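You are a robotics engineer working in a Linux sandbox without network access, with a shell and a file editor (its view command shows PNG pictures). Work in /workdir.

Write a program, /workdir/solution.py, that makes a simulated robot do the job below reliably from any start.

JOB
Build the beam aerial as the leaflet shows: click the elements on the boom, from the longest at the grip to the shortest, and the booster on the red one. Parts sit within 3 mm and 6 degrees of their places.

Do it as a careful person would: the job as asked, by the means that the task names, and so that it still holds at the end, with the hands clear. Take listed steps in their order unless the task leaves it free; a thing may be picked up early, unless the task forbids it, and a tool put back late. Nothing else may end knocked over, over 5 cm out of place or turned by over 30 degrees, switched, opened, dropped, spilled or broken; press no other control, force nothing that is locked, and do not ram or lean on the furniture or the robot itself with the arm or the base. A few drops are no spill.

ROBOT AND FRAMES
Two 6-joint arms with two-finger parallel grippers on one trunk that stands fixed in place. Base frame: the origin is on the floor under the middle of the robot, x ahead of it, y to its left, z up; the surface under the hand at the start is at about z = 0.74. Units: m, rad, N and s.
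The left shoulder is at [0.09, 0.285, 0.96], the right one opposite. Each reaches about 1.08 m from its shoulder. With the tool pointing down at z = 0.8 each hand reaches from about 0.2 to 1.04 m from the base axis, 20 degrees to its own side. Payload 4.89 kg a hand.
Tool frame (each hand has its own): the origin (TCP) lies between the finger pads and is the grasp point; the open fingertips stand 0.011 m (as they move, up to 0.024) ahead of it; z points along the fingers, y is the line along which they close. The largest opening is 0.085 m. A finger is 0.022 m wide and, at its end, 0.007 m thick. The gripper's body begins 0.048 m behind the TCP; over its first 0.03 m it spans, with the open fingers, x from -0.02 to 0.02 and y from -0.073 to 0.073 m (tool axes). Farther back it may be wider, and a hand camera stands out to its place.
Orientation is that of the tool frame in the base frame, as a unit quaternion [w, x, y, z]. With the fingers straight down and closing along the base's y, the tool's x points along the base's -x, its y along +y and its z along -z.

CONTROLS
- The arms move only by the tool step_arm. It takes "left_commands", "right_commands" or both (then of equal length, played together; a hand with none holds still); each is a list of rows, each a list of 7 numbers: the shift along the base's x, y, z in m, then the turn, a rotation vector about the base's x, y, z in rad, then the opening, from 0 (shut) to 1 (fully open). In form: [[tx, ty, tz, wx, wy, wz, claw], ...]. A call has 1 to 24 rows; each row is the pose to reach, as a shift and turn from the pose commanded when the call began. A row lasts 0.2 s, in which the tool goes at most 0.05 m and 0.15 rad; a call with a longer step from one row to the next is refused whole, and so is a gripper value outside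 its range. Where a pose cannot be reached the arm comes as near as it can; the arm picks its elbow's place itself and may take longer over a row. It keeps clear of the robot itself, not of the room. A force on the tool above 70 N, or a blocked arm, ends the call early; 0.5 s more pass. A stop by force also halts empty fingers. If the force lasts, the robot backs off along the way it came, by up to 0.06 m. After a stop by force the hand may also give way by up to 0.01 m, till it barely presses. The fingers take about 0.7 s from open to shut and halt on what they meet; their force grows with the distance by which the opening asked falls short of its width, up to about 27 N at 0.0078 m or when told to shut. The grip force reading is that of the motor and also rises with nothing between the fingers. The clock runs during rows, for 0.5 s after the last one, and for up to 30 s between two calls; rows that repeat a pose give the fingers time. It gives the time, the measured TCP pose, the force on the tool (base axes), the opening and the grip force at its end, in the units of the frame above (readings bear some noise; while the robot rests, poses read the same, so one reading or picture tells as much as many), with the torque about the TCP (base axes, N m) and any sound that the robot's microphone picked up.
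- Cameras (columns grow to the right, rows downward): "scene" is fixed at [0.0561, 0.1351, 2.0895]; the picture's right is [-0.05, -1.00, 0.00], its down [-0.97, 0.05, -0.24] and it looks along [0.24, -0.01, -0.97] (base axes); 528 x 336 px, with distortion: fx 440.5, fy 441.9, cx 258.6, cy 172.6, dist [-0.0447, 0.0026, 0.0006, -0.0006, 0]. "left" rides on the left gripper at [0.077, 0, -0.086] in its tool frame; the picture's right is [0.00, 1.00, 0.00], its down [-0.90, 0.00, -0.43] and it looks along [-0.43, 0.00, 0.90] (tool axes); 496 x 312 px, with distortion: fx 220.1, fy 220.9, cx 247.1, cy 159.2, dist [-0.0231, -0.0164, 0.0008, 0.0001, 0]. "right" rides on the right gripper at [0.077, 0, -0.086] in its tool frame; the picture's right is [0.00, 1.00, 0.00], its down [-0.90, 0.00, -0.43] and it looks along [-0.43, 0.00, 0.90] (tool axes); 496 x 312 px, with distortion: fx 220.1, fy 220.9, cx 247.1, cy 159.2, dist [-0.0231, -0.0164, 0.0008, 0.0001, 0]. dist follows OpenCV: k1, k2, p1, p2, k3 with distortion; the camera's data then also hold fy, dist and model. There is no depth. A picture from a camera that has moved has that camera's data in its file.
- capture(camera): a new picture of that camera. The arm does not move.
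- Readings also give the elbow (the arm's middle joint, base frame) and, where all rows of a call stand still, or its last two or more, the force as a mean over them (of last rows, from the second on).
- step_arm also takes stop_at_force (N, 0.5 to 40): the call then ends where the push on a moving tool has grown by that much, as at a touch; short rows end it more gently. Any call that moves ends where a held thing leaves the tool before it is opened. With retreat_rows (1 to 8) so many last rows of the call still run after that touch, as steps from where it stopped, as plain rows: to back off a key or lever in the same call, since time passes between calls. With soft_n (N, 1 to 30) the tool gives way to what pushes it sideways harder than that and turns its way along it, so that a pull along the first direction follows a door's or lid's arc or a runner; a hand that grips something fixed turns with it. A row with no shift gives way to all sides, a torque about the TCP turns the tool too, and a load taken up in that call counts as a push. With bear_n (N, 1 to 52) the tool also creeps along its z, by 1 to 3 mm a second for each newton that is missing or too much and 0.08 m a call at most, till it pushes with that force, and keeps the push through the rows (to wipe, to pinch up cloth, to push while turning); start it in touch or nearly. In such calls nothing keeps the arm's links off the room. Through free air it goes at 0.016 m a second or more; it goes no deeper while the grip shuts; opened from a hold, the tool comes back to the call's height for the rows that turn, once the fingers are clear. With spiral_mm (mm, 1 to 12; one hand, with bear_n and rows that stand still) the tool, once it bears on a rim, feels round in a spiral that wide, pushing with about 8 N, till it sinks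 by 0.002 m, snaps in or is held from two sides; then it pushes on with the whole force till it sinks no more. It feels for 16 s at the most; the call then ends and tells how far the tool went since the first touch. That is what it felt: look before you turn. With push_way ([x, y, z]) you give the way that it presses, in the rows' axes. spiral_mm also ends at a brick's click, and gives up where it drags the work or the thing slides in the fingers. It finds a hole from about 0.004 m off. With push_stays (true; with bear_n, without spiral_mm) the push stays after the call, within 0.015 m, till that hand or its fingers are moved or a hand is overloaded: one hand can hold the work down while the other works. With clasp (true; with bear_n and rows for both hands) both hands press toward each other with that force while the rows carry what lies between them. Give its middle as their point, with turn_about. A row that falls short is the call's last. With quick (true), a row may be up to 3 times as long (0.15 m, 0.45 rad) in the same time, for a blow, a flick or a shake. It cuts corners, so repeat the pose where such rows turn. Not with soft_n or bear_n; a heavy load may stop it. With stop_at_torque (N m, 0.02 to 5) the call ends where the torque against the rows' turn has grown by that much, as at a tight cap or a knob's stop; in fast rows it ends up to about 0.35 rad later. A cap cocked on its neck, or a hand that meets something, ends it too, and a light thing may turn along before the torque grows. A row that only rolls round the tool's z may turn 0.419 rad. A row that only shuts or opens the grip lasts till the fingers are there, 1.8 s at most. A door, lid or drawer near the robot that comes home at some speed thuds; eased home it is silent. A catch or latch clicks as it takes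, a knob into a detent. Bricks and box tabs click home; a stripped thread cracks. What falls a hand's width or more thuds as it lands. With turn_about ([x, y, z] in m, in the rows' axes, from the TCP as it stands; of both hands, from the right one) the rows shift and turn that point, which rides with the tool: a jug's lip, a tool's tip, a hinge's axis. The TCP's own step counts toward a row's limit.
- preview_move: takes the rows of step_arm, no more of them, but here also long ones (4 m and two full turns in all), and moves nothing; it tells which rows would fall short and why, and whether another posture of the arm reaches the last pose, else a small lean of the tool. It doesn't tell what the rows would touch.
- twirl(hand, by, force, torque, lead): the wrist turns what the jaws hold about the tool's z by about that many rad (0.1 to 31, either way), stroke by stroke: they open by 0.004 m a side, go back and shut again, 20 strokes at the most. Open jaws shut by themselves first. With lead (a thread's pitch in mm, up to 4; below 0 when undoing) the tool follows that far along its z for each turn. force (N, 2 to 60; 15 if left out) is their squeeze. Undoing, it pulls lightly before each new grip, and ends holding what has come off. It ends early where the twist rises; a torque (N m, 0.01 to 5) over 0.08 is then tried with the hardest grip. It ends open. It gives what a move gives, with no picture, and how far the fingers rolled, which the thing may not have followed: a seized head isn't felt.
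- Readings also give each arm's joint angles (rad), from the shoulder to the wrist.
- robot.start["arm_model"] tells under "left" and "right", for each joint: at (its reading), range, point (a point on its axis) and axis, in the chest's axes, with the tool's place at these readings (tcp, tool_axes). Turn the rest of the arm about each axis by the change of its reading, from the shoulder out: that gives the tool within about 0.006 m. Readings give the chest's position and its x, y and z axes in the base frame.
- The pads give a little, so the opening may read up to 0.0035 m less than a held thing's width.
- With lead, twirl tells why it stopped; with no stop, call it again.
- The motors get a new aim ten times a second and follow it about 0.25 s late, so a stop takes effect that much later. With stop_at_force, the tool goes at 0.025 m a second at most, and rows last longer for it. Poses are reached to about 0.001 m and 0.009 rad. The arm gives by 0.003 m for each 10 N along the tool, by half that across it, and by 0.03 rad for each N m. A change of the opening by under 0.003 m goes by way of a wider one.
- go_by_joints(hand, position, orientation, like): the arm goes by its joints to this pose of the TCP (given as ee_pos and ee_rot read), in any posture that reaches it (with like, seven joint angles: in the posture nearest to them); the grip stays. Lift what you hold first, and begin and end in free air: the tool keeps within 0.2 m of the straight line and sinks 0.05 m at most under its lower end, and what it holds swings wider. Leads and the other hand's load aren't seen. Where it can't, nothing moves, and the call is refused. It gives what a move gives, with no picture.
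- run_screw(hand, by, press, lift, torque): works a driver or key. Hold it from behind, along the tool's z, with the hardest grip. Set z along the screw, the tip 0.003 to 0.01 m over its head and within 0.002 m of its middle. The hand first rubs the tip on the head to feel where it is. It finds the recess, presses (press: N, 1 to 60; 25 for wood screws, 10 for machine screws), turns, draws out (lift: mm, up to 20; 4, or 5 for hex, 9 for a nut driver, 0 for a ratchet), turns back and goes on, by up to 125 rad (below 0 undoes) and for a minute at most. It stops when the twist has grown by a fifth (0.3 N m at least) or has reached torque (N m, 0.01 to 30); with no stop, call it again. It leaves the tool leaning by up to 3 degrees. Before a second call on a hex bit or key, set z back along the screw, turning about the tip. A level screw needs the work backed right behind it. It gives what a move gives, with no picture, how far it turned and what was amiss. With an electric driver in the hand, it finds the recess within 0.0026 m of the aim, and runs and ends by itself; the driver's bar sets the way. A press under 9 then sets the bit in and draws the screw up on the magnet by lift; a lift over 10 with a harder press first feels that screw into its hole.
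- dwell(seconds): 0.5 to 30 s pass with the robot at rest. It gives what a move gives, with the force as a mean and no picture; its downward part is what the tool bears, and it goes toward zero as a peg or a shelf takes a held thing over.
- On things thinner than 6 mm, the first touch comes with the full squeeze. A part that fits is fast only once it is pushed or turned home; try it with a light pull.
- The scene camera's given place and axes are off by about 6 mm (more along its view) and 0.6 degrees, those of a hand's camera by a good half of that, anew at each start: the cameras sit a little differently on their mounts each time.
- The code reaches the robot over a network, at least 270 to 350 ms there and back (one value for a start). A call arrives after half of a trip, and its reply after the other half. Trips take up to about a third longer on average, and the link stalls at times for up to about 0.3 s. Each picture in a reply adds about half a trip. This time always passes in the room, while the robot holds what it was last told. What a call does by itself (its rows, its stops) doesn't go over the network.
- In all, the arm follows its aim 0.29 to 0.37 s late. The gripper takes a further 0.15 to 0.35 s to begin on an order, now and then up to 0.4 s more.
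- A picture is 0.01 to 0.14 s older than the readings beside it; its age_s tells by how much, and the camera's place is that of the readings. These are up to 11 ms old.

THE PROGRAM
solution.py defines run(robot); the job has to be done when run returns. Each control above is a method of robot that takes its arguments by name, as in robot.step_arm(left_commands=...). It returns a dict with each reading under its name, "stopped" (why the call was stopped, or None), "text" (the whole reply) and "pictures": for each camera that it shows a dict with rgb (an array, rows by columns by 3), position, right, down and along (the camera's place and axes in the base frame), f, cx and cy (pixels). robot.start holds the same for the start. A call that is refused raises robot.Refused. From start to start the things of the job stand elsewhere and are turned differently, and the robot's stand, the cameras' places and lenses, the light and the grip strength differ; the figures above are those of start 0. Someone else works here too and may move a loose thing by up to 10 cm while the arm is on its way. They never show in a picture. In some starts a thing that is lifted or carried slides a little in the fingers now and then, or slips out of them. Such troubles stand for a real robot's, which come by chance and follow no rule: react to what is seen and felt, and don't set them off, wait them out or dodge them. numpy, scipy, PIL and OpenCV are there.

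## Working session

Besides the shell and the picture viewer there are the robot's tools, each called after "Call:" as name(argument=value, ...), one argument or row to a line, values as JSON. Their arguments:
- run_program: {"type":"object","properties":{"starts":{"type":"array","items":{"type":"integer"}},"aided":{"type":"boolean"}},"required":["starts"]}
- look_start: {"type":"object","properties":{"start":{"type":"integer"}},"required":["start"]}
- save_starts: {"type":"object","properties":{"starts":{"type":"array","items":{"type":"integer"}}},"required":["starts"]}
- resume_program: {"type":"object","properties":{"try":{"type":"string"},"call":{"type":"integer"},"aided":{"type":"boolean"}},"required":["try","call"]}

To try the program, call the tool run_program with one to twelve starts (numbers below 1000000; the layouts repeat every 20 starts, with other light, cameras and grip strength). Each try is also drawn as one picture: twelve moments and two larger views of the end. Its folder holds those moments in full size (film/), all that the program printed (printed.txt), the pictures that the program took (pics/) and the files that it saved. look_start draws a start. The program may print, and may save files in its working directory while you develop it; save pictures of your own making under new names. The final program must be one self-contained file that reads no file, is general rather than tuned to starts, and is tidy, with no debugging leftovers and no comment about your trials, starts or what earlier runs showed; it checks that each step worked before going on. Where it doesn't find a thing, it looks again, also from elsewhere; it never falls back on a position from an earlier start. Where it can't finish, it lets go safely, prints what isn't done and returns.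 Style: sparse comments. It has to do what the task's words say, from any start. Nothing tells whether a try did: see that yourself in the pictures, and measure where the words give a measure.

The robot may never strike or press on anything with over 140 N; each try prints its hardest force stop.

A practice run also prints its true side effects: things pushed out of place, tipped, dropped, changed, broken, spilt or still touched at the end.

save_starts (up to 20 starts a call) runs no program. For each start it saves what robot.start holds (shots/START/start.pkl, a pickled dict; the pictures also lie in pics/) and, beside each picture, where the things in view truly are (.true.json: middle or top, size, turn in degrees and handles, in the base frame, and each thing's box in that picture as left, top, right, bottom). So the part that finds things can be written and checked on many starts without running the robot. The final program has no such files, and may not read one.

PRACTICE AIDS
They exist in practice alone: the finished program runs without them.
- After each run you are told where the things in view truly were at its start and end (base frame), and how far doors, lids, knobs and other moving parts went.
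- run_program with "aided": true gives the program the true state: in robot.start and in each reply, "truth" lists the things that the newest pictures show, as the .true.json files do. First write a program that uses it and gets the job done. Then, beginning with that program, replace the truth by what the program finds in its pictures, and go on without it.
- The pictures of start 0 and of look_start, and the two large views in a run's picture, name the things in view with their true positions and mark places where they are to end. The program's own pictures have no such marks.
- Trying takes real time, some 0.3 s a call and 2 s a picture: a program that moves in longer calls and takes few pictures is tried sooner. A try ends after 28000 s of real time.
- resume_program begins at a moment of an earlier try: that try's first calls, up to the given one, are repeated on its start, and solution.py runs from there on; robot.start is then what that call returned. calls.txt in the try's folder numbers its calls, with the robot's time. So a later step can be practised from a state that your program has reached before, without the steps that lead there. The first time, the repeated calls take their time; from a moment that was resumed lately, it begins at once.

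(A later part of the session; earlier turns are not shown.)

View /workdir/v/a.png

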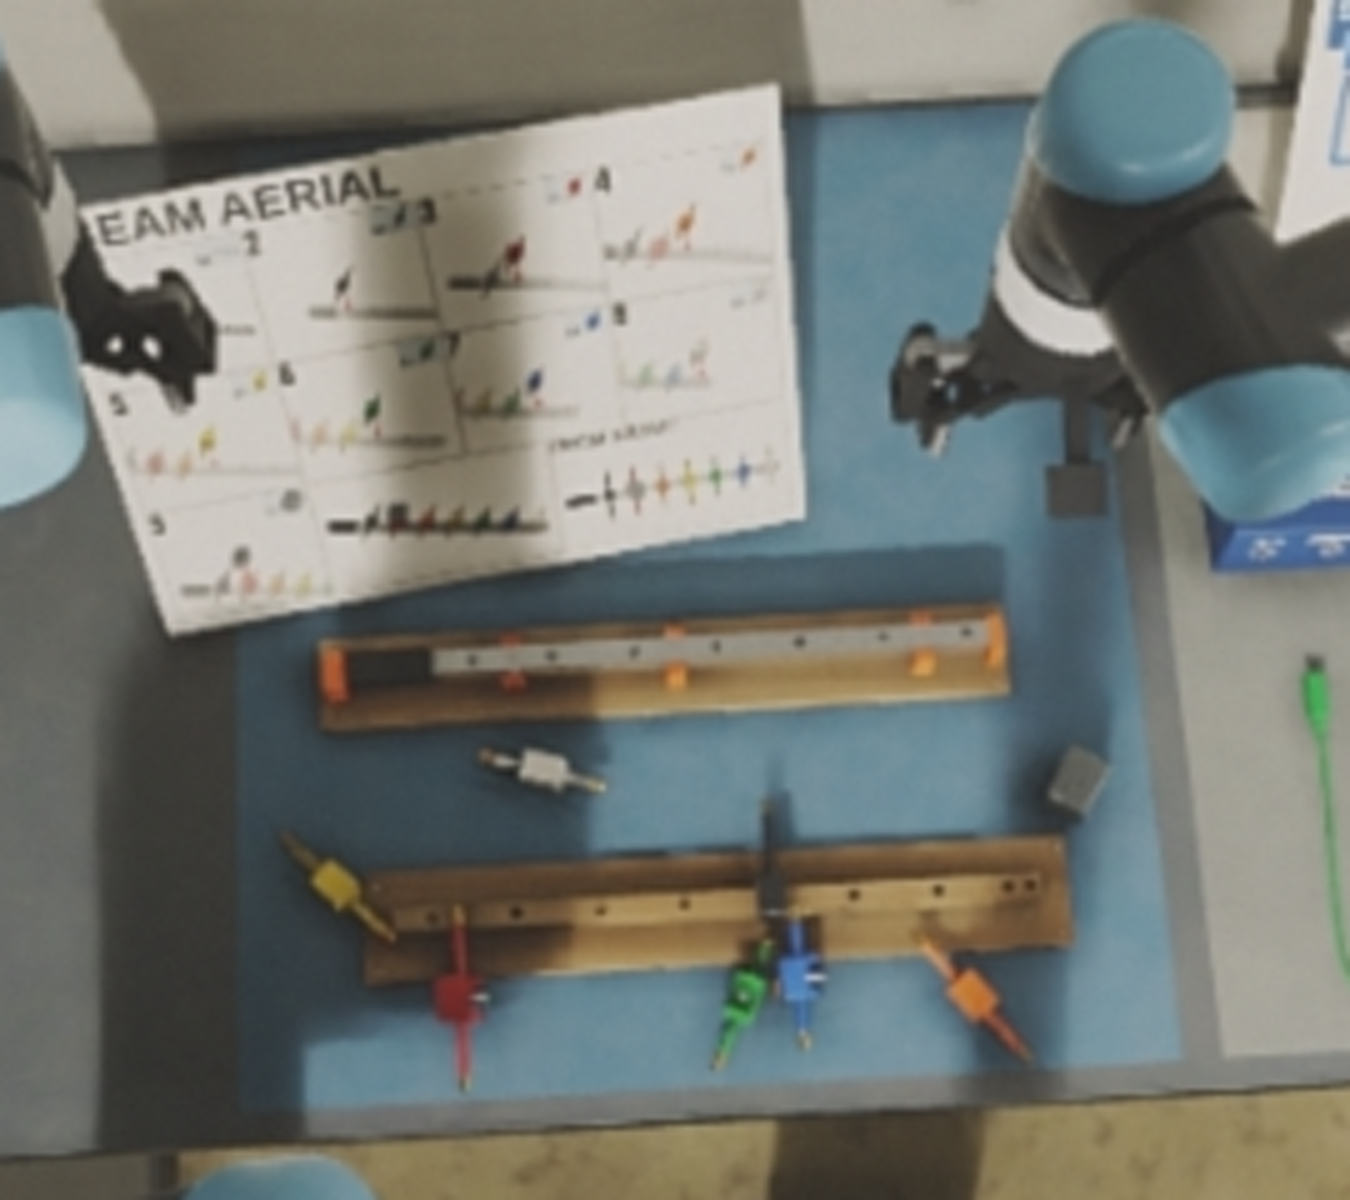

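View /workdir/v/b.png

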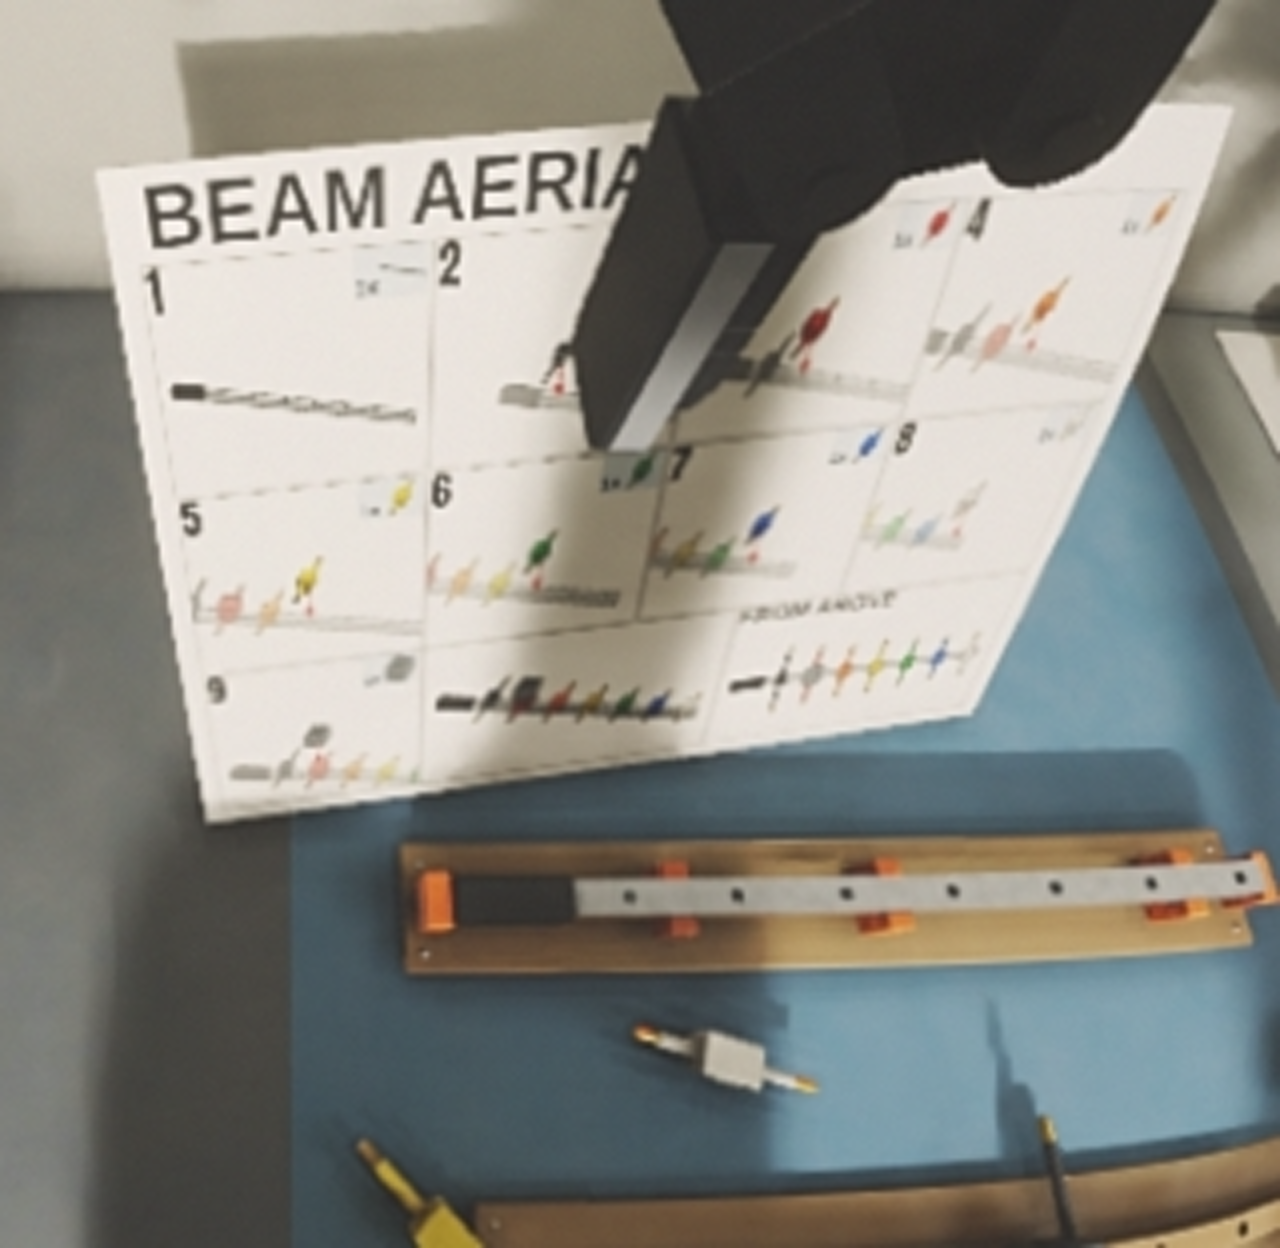

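```bash
cd /workdir; cat > mont.py <<'E'
import cv2,numpy as np,sys
def mont(ims,cols,out=None):
    h=max(i.shape[0] for i in ims); w=max(i.shape[1] for i in ims)
    rows=(len(ims)+cols-1)//cols
    M=np.zeros((rows*h,cols*w,3),np.uint8)
    for k,i in enumerate(ims):
        M[k//cols*h:k//cols*h+i.shape[0],k%cols*w:k%cols*w+i.shape[1]]=i
    if out: cv2.imwrite(out,M)
    return M
if __name__=='__main__':
    out=sys.argv[1]; cols=int(sys.argv[2]); s=float(sys.argv[3])
    ims=[]
    for f in sys.argv[4:]:
        a=cv2.imread(f); a=cv2.resize(a,None,fx=s,fy=s,interpolation=cv2.INTER_CUBIC)
        cv2.putText(a,'/'.join(f.split('/')[-3:])[-32:],(4,14),0,0.45,(0,255,255),1)
        ims.append(a)
    mont(ims,cols,out)
E
python3 mont.py v/a.png 3 1 shots/{1,2,3,4,5,6,7,8,9,10,11,12}/pics/000_scene.png; python3 -c "
import pickle
for s in range(20):
    d=pickle.load(open(f'shots/{s}/start.pkl','rb'))
    print(s,d['left_ee_pos'],d['left_ee_rot'],d['right_ee_pos'],d['right_ee_rot'],d['pictures']['scene']['position'],d['pictures']['scene']['f'],d['pictures']['left']['f'],d['pictures']['left']['rgb'].shape,d['chest position'])
"
```

```text
0 [0.5678, 0.3941, 1.1079] [0.0, 0.0, 1.0, 0.0] [0.5555, -0.0749, 1.0407] [0.0, 0.0, 1.0, 0.0] [0.0561 0.1351 2.0895] 440.5 220.1 (312, 496, 3) [0.0001, -0.0003, 0.9601]
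1 [0.4966, 0.3636, 1.014] [0.0, 0.0, 1.0, 0.0] [0.5562, -0.0694, 1.0428] [0.0, 0.0, 1.0, 0.0] [0.2423 0.0167 1.7393] 325.3 220.1 (312, 496, 3) [-0.0001, 0.0001, 0.9601]
2 [0.5455, 0.4089, 1.0313] [0.0, 0.0, 1.0, 0.0] [0.5571, -0.0631, 1.0347] [0.0, 0.0, 1.0, 0.0] [0.3587 0.1737 1.747 ] 355.6 220.1 (312, 496, 3) [0.0, 0.0, 0.9597]
3 [0.5821, 0.4943, 1.0563] [0.0, 0.0, 1.0, 0.0] [0.5605, 0.0136, 1.0327] [0.001, 0.0, 1.0, 0.0] [0.2076 0.182  2.0299] 440.5 220.1 (312, 496, 3) [0.0003, -0.0001, 0.9601]
4 [0.6378, 0.4023, 1.0293] [0.0, 0.0, 1.0, 0.0] [0.5454, -0.1292, 1.102] [0.0, 0.0, 1.0, 0.0] [0.1187 0.034  1.7708] 321.4 220.1 (312, 496, 3) [0.0, -0.0003, 0.9601]
5 [0.4787, 0.3756, 1.0116] [0.0, 0.0, 1.0, 0.0] [0.5601, -0.0255, 1.0824] [0.0, 0.0, 1.0, 0.0] [0.215  0.0096 1.7337] 386.6 220.1 (312, 496, 3) [-0.0003, 0.0, 0.96]
6 [0.4194, 0.3717, 1.0479] [0.0, 0.0, 1.0, 0.0] [0.553, -0.0918, 1.0477] [0.0, 0.0, 1.0, 0.0] [-0.0035  0.1083  1.7164] 336.5 220.1 (312, 496, 3) [0.0001, 0.0002, 0.9599]
7 [0.6179, 0.3514, 1.0157] [0.0, 0.0, 1.0, 0.0] [0.5809, -0.1531, 1.0946] [0.0, 0.0, 1.0, 0.0] [0.1511 0.0687 1.7723] 278.5 220.1 (312, 496, 3) [-0.0, 0.0001, 0.96]
8 [0.4496, 0.3346, 1.0596] [0.0, 0.0, 1.0, 0.0] [0.5555, -0.0758, 1.0307] [0.0, 0.0, 1.0, 0.0] [0.3076 0.2045 1.7175] 343.6 220.1 (312, 496, 3) [0.0002, -0.0001, 0.96]
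9 [0.464, 0.4347, 1.0953] [0.0, 0.0, 1.0, 0.0] [0.5595, -0.0338, 1.0557] [0.0, 0.0, 1.0, 0.0] [0.1656 0.2133 1.7364] 409.5 220.1 (312, 496, 3) [-0.0001, 0.0001, 0.9599]
10 [0.5673, 0.3492, 1.0519] [0.0, 0.0, 1.0, 0.0] [0.5467, -0.1239, 1.0492] [0.0, 0.0, 1.0, 0.0] [0.2987 0.0223 1.7265] 353.8 220.1 (312, 496, 3) [-0.0, 0.0, 0.96]
11 [0.5391, 0.3538, 1.0536] [0.0, 0.0, 1.0, 0.0] [0.5555, -0.0746, 1.0626] [0.0, 0.0, 1.0, 0.0] [0.1384 0.1404 1.7593] 430.2 220.1 (312, 496, 3) [0.0001, 0.0, 0.96]
12 [0.4878, 0.3644, 1.0186] [0.0, 0.0, 1.0, 0.0] [0.5584, -0.0493, 1.0612] [0.0, 0.0, 1.0, 0.0] [0.095  0.2362 1.698 ] 405.6 220.1 (312, 496, 3) [0.0, 0.0001, 0.9598]
13 [0.4226, 0.3683, 1.0441] [0.0, 0.0, 1.0, 0.0] [0.5546, -0.0809, 1.1] [0.0, 0.0, 1.0, 0.001] [0.1316 0.1768 1.7307] 324.9 220.1 (312, 496, 3) [-0.0002, -0.0002, 0.9599]
14 [0.5464, 0.3376, 1.103] [0.0, 0.0, 1.0, 0.0] [0.5524, -0.0954, 1.0257] [0.0, 0.0, 1.0, 0.0] [0.2179 0.2858 1.7048] 370.3 220.1 (312, 496, 3) [0.0001, -0.0, 0.96]
15 [0.523, 0.5631, 1.0119] [0.0, 0.0, 1.0, 0.0] [0.5565, -0.0665, 1.0418] [0.0, 0.0, 1.0, 0.0] [0.1603 0.2895 1.7082] 440.5 220.1 (312, 496, 3) [-0.0001, -0.0001, 0.9599]
16 [0.4521, 0.3311, 1.0157] [0.0, 0.0, 1.0, 0.0] [0.5792, -0.1857, 1.021] [0.0, 0.0, 1.0, 0.0] [0.1398 0.0438 1.786 ] 320.8 220.1 (312, 496, 3) [-0.0002, -0.0001, 0.9601]
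17 [0.5116, 0.4076, 1.0021] [0.0, 0.0, 1.0, 0.0] [0.5453, -0.1289, 1.0702] [0.0, 0.0, 1.0, 0.0] [0.2315 0.1406 1.818 ] 315.0 220.1 (312, 496, 3) [0.0, -0.0001, 0.9599]
18 [0.6301, 0.4028, 1.0867] [0.0, 0.0, 1.0, 0.0] [0.5548, -0.0788, 1.0247] [0.0, 0.0, 1.0, 0.0] [0.2807 0.3839 1.6607] 416.6 220.1 (312, 496, 3) [0.0, -0.0, 0.96]
19 [0.4821, 0.4119, 1.0795] [0.0, 0.0, 1.0, 0.0] [0.5838, -0.1056, 1.0206] [0.0, 0.0, 1.0, 0.0] [0.2957 0.2283 1.7724] 305.7 220.1 (312, 496, 3) [-0.0, 0.0001, 0.9601]
```

View /workdir/v/a.png

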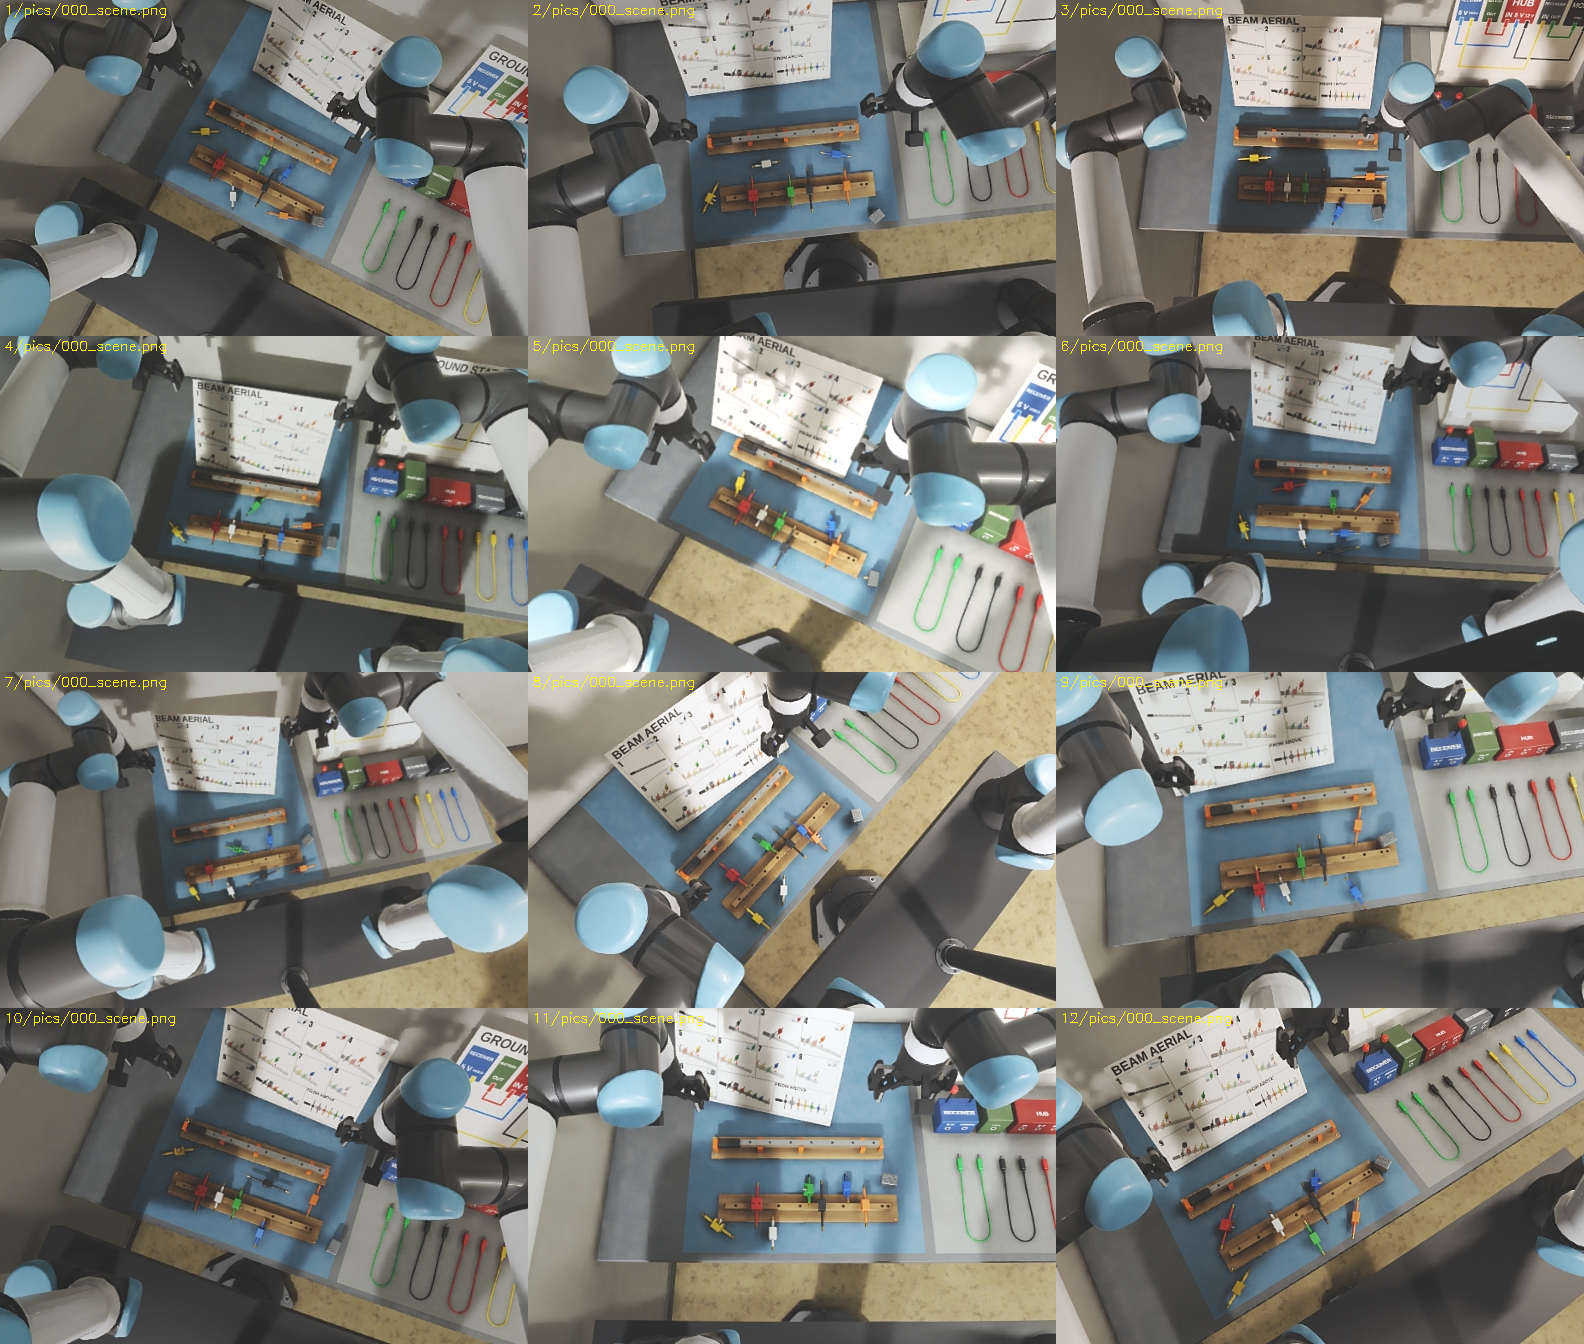

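```bash
cd /workdir; cat > lib0.py <<'E'
import numpy as np, pickle, cv2
from scipy.spatial.transform import Rotation as Rot
def qR(q): return Rot.from_quat([q[1],q[2],q[3],q[0]]).as_matrix()
DOWN=np.array([[-1,0,0],[0,1,0],[0,0,-1.]])
def Rz(a): return Rot.from_rotvec([0,0,a]).as_matrix()
def Ry(a): return Rot.from_rotvec([0,a,0]).as_matrix()
def Rx(a): return Rot.from_rotvec([a,0,0]).as_matrix()
class Arm:
    def __init__(s,robot,h):
        s.r=robot;s.h=h;s.last=robot.start
        s.p=np.array(robot.start[h+'_ee_pos']);s.R=qR(robot.start[h+'_ee_rot']);s.g=1.
    def go(s,p=None,R=None,g=None,step=0.04,**kw):
        p=s.p if p is None else np.array(p,float);R=s.R if R is None else R;g=s.g if g is None else g
        d=p-s.p;w=Rot.from_matrix(R@s.R.T).as_rotvec()
        n=int(max(1,np.ceil(np.linalg.norm(d)/step),np.ceil(np.linalg.norm(w)/0.14)))
        k=0
        while k<n:
            m=min(23,n-k)
            rows=[[*(d*(i+1)/n),*(w*(i+1)/n),g] for i in range(m)]
            rows.append(rows[-1])
            s.last=s.r.step_arm(**{s.h+'_commands':rows},**kw);k+=m
        s.p=p;s.R=R;s.g=g
        if s.last['stopped']: print('STOPPED',s.last['stopped'])
        return s.last
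    def camlook(s,target,dist,R):
        a=R@np.array([-0.43,0,0.903]);c=np.array(target)-a*dist
        return c-R@np.array([0.077,0,-0.086])
E
cat lib0.py > solution.py; cat >> solution.py <<'E'
def run(robot):
    L=Arm(robot,'left');Rr=Arm(robot,'right')
    r=Rr.go([0.45,-0.4,1.1])
    print(r['text']);print(r.keys(),r['pictures'].keys())
    shots=[]
    def shot(name):
        r=robot.capture(camera='left');print(name,r['pictures'].keys(),np.round(r['left_ee_pos'],4),np.round(L.p,4))
        shots.append((name,r['pictures']['left'],r.get('truth')))
    L.go([0.45,0.3,1.0])
    for nm,t in [('red',[0.33,0.249,0.755]),('green',[0.321,0.06,0.753]),('booster',[0.443,-0.138,0.757]),('white',[0.471,0.194,0.753])]:
        for a in (0,1.2,-1.2):
            R=Rz(a)@DOWN
            L.go(np.array(t)+[0,0,0.06],R);shot(nm)
    for y in (0.25,0.15,0.05,-0.05):
        L.go([0.52,y,0.83],DOWN);shot('boom')
    L.go([0.5,0.2,0.95],DOWN)
    R=Ry(-0.55)@DOWN
    for y,z in ((0.33,0.92),(0.2,0.92),(0.1,0.92),(0.1,0.85),(0.22,0.85),(0.33,0.85)):
        L.go([0.57+(z-0.85)*0.7,y,z],R);shot('leaf')
    pickle.dump(shots,open('shots.pkl','wb'))
E
```

```text
(no output)
```

Call:
run_program(
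  starts=[0],
  aided=true,
)

```text
start 0: the program crashed; ended at 8 s after 4 calls; force stops 0; side effects: none; picture: runs/002_start0/film.png
truly, at the start (base frame, m): black element middle [0.38, 0.058, 0.764], turned -91.0 degrees; red element middle [0.33, 0.249, 0.755], turned -180.0 degrees; orange element middle [0.314, -0.062, 0.753], turned -53.0 degrees; yellow element middle [0.404, 0.325, 0.753], turned 134.0 degrees; green element middle [0.321, 0.077, 0.753], turned -115.0 degrees; blue element middle [0.332, 0.039, 0.754], turned -35.0 degrees; white element middle [0.471, 0.194, 0.753], turned 162.0 degrees; signal booster middle [0.443, -0.138, 0.757], turned 58.0 degrees; aerial boom middle [0.54, 0.113, 0.771], turned -90.0 degrees; leaflet middle [0.705, 0.237, 0.873], turned -82.0 degrees; green plug middle [0.504, -0.3, 0.746], turned -90.0 degrees; green plug middle [0.504, -0.352, 0.746], turned -90.0 degrees; green lead middle [0.38, -0.326, 0.743]
truly, at the end (base frame, m): black element middle [0.38, 0.058, 0.764], turned -91.0 degrees; red element middle [0.33, 0.249, 0.755], turned -180.0 degrees; orange element middle [0.314, -0.062, 0.753], turned -53.0 degrees; yellow element middle [0.404, 0.325, 0.753], turned 134.0 degrees; green element middle [0.321, 0.077, 0.753], turned -115.0 degrees; blue element middle [0.332, 0.039, 0.754], turned -35.0 degrees; white element middle [0.471, 0.194, 0.753], turned 162.0 degrees; signal booster middle [0.443, -0.138, 0.757], turned 58.0 degrees; aerial boom middle [0.54, 0.113, 0.771], turned -90.0 degrees; black plug middle [0.502, -0.412, 0.746], turned -90.0 degrees; green plug middle [0.504, -0.352, 0.746], turned -90.0 degrees; black plug middle [0.502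, -0.464, 0.746], turned -90.0 degrees; black lead middle [0.38, -0.438, 0.743]; leaflet middle [0.705, 0.237, 0.873], turned -82.0 degrees; green plug middle [0.504, -0.3, 0.746], turned -90.0 degrees; green lead middle [0.38, -0.326, 0.743]
clock: 2.9
left_ee_pos: [0.5678, 0.3941, 1.1079]
left_ee_rot: [0.0, 0.0, 1.0, 0.0]
left_ft_force: [-0.6, 0.1, -0.7]
left_moment: [-0.04, -0.02, 0.0]
left_finger_gap: 0.085
left_finger_force: 0.1
left_joint angles: [-0.216, 0.0, 0.0, 1.66, 1.66, 1.571, -0.216]
left_elbow: [0.0646, 0.4141, 1.3805]
right_ee_pos: [0.449, -0.3993, 1.0995]
right_ee_rot: [0.0, 0.0, 1.0, 0.001]
right_ft_force: [0.2, -1.2, 0.8]
right_moment: [0.01, -0.02, -0.01]
right_finger_gap: 0.085
right_finger_force: 0.1
right_joint angles: [-0.298, -0.3, 0.0, 1.934, 1.634, 1.569, -0.298]
right_elbow: [-0.0573, -0.3757, 1.3658]
right joints allow a turn about the tool's z of: [3.316, -2.618]
chest position: [0.0001, -0.0003, 0.9601]
chest axes: [[1.0, -0.0001, 0.0], [0.0001, 1.0, 0.0], [0.0, 0.0, 1.0]]
dict_keys(['stopped', 'text', 'clock', 'left_ee_pos', 'left_ee_rot', 'left_ft_force', 'left_moment', 'left_finger_gap', 'left_finger_force', 'left_joint angles', 'left_elbow', 'right_ee_pos', 'right_ee_rot', 'right_ft_force', 'right_moment', 'right_finger_gap', 'right_finger_force', 'right_joint angles', 'right_elbow', "right joints allow a turn about the tool's z of", 'chest position', 'chest axes', 'truth', 'pictures']) dict_keys([])
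Traceback (most recent call last):
  File "solution.py", line 40, in run
    L.go(np.array(t)+[0,0,0.06],R);shot(nm)
                                   ~~~~^^^^
  File "solution.py", line 34, in shot
    r=robot.capture(camera='left');print(name,r['pictures'].keys(),np.round(r['left_ee_pos'],4),np.round(L.p,4))
                                                                            ~^^^^^^^^^^^^^^^
KeyError: 'left_ee_pos'
```

```bash
cd /workdir; sed -i "s/print(name,r\['pictures'\].keys(),np.round(r\['left_ee_pos'\],4),np.round(L.p,4))/print(name,r.keys(),L.last['left_ee_pos'],np.round(L.p,4))/; s/shots.append((name,r\['pictures'\]\['left'\],r.get('truth')))/shots.append((name,r['pictures']['left'],r.get('truth'),L.last['left_ee_pos'],L.last['left_ee_rot']))/" solution.py; ls -R runs | head -30
```

```text
runs:
002_start0

runs/002_start0:
calls.txt
film
film.png
pics
printed.txt
solution.py

runs/002_start0/film:
00_0s.png
01_0s.png
02_0s.png
03_5s.png
04_5s.png
05_5s.png
06_5s.png
07_5s.png
08_5s.png
09_8s.png
10_8s.png
11_8s.png

runs/002_start0/pics:
000_left.json
000_left.png
000_right.json
000_right.png
```

Call:
run_program(
  starts=[0],
  aided=true,
)

```text
start 0: the program ran to its end; ended at 80 s after 47 calls; force stops 0; side effects: none; picture: runs/003_start0/film.png
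truly, at the start (base frame, m): black element middle [0.38, 0.058, 0.764], turned -91.0 degrees; red element middle [0.33, 0.249, 0.755], turned -180.0 degrees; orange element middle [0.314, -0.062, 0.753], turned -53.0 degrees; yellow element middle [0.404, 0.325, 0.753], turned 134.0 degrees; green element middle [0.321, 0.077, 0.753], turned -115.0 degrees; blue element middle [0.332, 0.039, 0.754], turned -35.0 degrees; white element middle [0.471, 0.194, 0.753], turned 162.0 degrees; signal booster middle [0.443, -0.138, 0.757], turned 58.0 degrees; aerial boom middle [0.54, 0.113, 0.771], turned -90.0 degrees; leaflet middle [0.705, 0.237, 0.873], turned -82.0 degrees; green plug middle [0.504, -0.3, 0.746], turned -90.0 degrees; green plug middle [0.504, -0.352, 0.746], turned -90.0 degrees; green lead middle [0.38, -0.326, 0.743]
truly, at the end (base frame, m): black element middle [0.38, 0.058, 0.764], turned -91.0 degrees; red element middle [0.33, 0.249, 0.755], turned -180.0 degrees; orange element middle [0.314, -0.062, 0.753], turned -53.0 degrees; green element middle [0.321, 0.077, 0.753], turned -115.0 degrees; blue element middle [0.332, 0.039, 0.754], turned -35.0 degrees; white element middle [0.471, 0.194, 0.753], turned 162.0 degrees; signal booster middle [0.443, -0.138, 0.757], turned 58.0 degrees; leaflet middle [0.705, 0.237, 0.873], turned -82.0 degrees; aerial boom middle [0.54, 0.113, 0.771], turned -90.0 degrees; black plug middle [0.502, -0.412, 0.746], turned -90.0 degrees; green plug middle [0.504, -0.352, 0.746], turned -90.0 degrees; black plug middle [0.502, -0.464, 0.746], turned -90.0 degrees; black lead middle [0.38, -0.438, 0.743]; green plug middle [0.504, -0.3, 0.746], turned -90.0 degrees; green lead middle [0.38, -0.326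, 0.743]
, 'chest position', 'chest axes', 'truth', 'pictures']) dict_keys([])
red dict_keys(['stopped', 'text', 'taken', 'truth', 'pictures']) [0.3298, 0.2498, 0.8137] [0.33  0.249 0.815]
red dict_keys(['stopped', 'text', 'taken', 'truth', 'pictures']) [0.33, 0.2492, 0.815] [0.33  0.249 0.815]
red dict_keys(['stopped', 'text', 'taken', 'truth', 'pictures']) [0.3306, 0.2489, 0.8157] [0.33  0.249 0.815]
green dict_keys(['stopped', 'text', 'taken', 'truth', 'pictures']) [0.3207, 0.059, 0.8121] [0.321 0.06  0.813]
green dict_keys(['stopped', 'text', 'taken', 'truth', 'pictures']) [0.3208, 0.06, 0.8124] [0.321 0.06  0.813]
green dict_keys(['stopped', 'text', 'taken', 'truth', 'pictures']) [0.3207, 0.06, 0.8132] [0.321 0.06  0.813]
booster dict_keys(['stopped', 'text', 'taken', 'truth', 'pictures']) [0.443, -0.139, 0.8171] [ 0.443 -0.138  0.817]
booster dict_keys(['stopped', 'text', 'taken', 'truth', 'pictures']) [0.4433, -0.1386, 0.8168] [ 0.443 -0.138  0.817]
booster dict_keys(['stopped', 'text', 'taken', 'truth', 'pictures']) [0.443, -0.1376, 0.817] [ 0.443 -0.138  0.817]
white dict_keys(['stopped', 'text', 'taken', 'truth', 'pictures']) [0.4696, 0.1951, 0.813] [0.471 0.194 0.813]
white dict_keys(['stopped', 'text', 'taken', 'truth', 'pictures']) [0.471, 0.1933, 0.8124] [0.471 0.194 0.813]
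white dict_keys(['stopped', 'text', 'taken', 'truth', 'pictures']) [0.471, 0.1932, 0.8129] [0.471 0.194 0.813]
boom dict_keys(['stopped', 'text', 'taken', 'truth', 'pictures']) [0.5203, 0.25, 0.8299] [0.52 0.25 0.83]
boom dict_keys(['stopped', 'text', 'taken', 'truth', 'pictures']) [0.5191, 0.1514, 0.8295] [0.52 0.15 0.83]
boom dict_keys(['stopped', 'text', 'taken', 'truth', 'pictures']) [0.5188, 0.0506, 0.8299] [0.52 0.05 0.83]
boom dict_keys(['stopped', 'text', 'taken', 'truth', 'pictures']) [0.5185, -0.0506, 0.829] [ 0.52 -0.05  0.83]
leaf dict_keys(['stopped', 'text', 'taken', 'truth', 'pictures']) [0.6175, 0.3304, 0.9211] [0.619 0.33  0.92 ]
leaf dict_keys(['stopped', 'text', 'taken', 'truth', 'pictures']) [0.6175, 0.1998, 0.921] [0.619 0.2   0.92 ]
leaf dict_keys(['stopped', 'text', 'taken', 'truth', 'pictures']) [0.6185, 0.1008, 0.9208] [0.619 0.1   0.92 ]
leaf dict_keys(['stopped', 'text', 'taken', 'truth', 'pictures']) [0.5698, 0.0993, 0.8514] [0.57 0.1  0.85]
leaf dict_keys(['stopped', 'text', 'taken', 'truth', 'pictures']) [0.5693, 0.2203, 0.8517] [0.57 0.22 0.85]
leaf dict_keys(['stopped', 'text', 'taken', 'truth', 'pictures']) [0.5692, 0.3309, 0.8534] [0.57 0.33 0.85]
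```

```bash
cd /workdir; ls runs/003_start0 runs/003_start0/pics | head -70; cat runs/003_start0/calls.txt | head -20; python3 - <<'E'
import pickle,cv2,numpy as np
from mont import mont
S=pickle.load(open('runs/003_start0/shots.pkl','rb'))
ims=[cv2.resize(s[1]['rgb'][::-1,::-1,::-1],None,fx=1.6,fy=1.6,interpolation=cv2.INTER_CUBIC) for s in S]
mont(ims[:6],2,'v/a.png');mont(ims[6:12],2,'v/b.png');mont(ims[12:16],2,'v/c.png');mont(ims[16:],2,'v/d.png')
E
```

```text
runs/003_start0:
calls.txt
film
film.png
pics
printed.txt
shots.pkl
solution.py

runs/003_start0/pics:
000_left.json
000_left.png
000_right.json
000_right.png
000_scene.json
000_scene.png
005_left.json
005_left.png
008_left.json
008_left.png
011_left.json
011_left.png
013_left.json
013_left.png
016_left.json
016_left.png
019_left.json
019_left.png
021_left.json
021_left.png
024_left.json
024_left.png
027_left.json
027_left.png
029_left.json
029_left.png
032_left.json
032_left.png
035_left.json
035_left.png
037_left.json
037_left.png
040_left.json
040_left.png
042_left.json
042_left.png
044_left.json
044_left.png
048_left.json
048_left.png
050_left.json
050_left.png
053_left.json
053_left.png
055_left.json
055_left.png
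057_left.json
057_left.png
060_left.json
060_left.png
1 2.9 s step_arm
2 5.0 s step_arm
3 7.4 s step_arm
4 7.7 s capture
5 10.9 s step_arm
6 11.2 s capture
7 16.1 s step_arm
8 16.4 s capture
9 19.5 s step_arm
10 19.8 s capture
11 23.0 s step_arm
12 23.3 s capture
13 28.2 s step_arm
14 28.5 s capture
15 31.7 s step_arm
16 32.0 s capture
17 35.1 s step_arm
18 35.4 s capture
19 40.4 s step_arm
20 40.7 s capture
```

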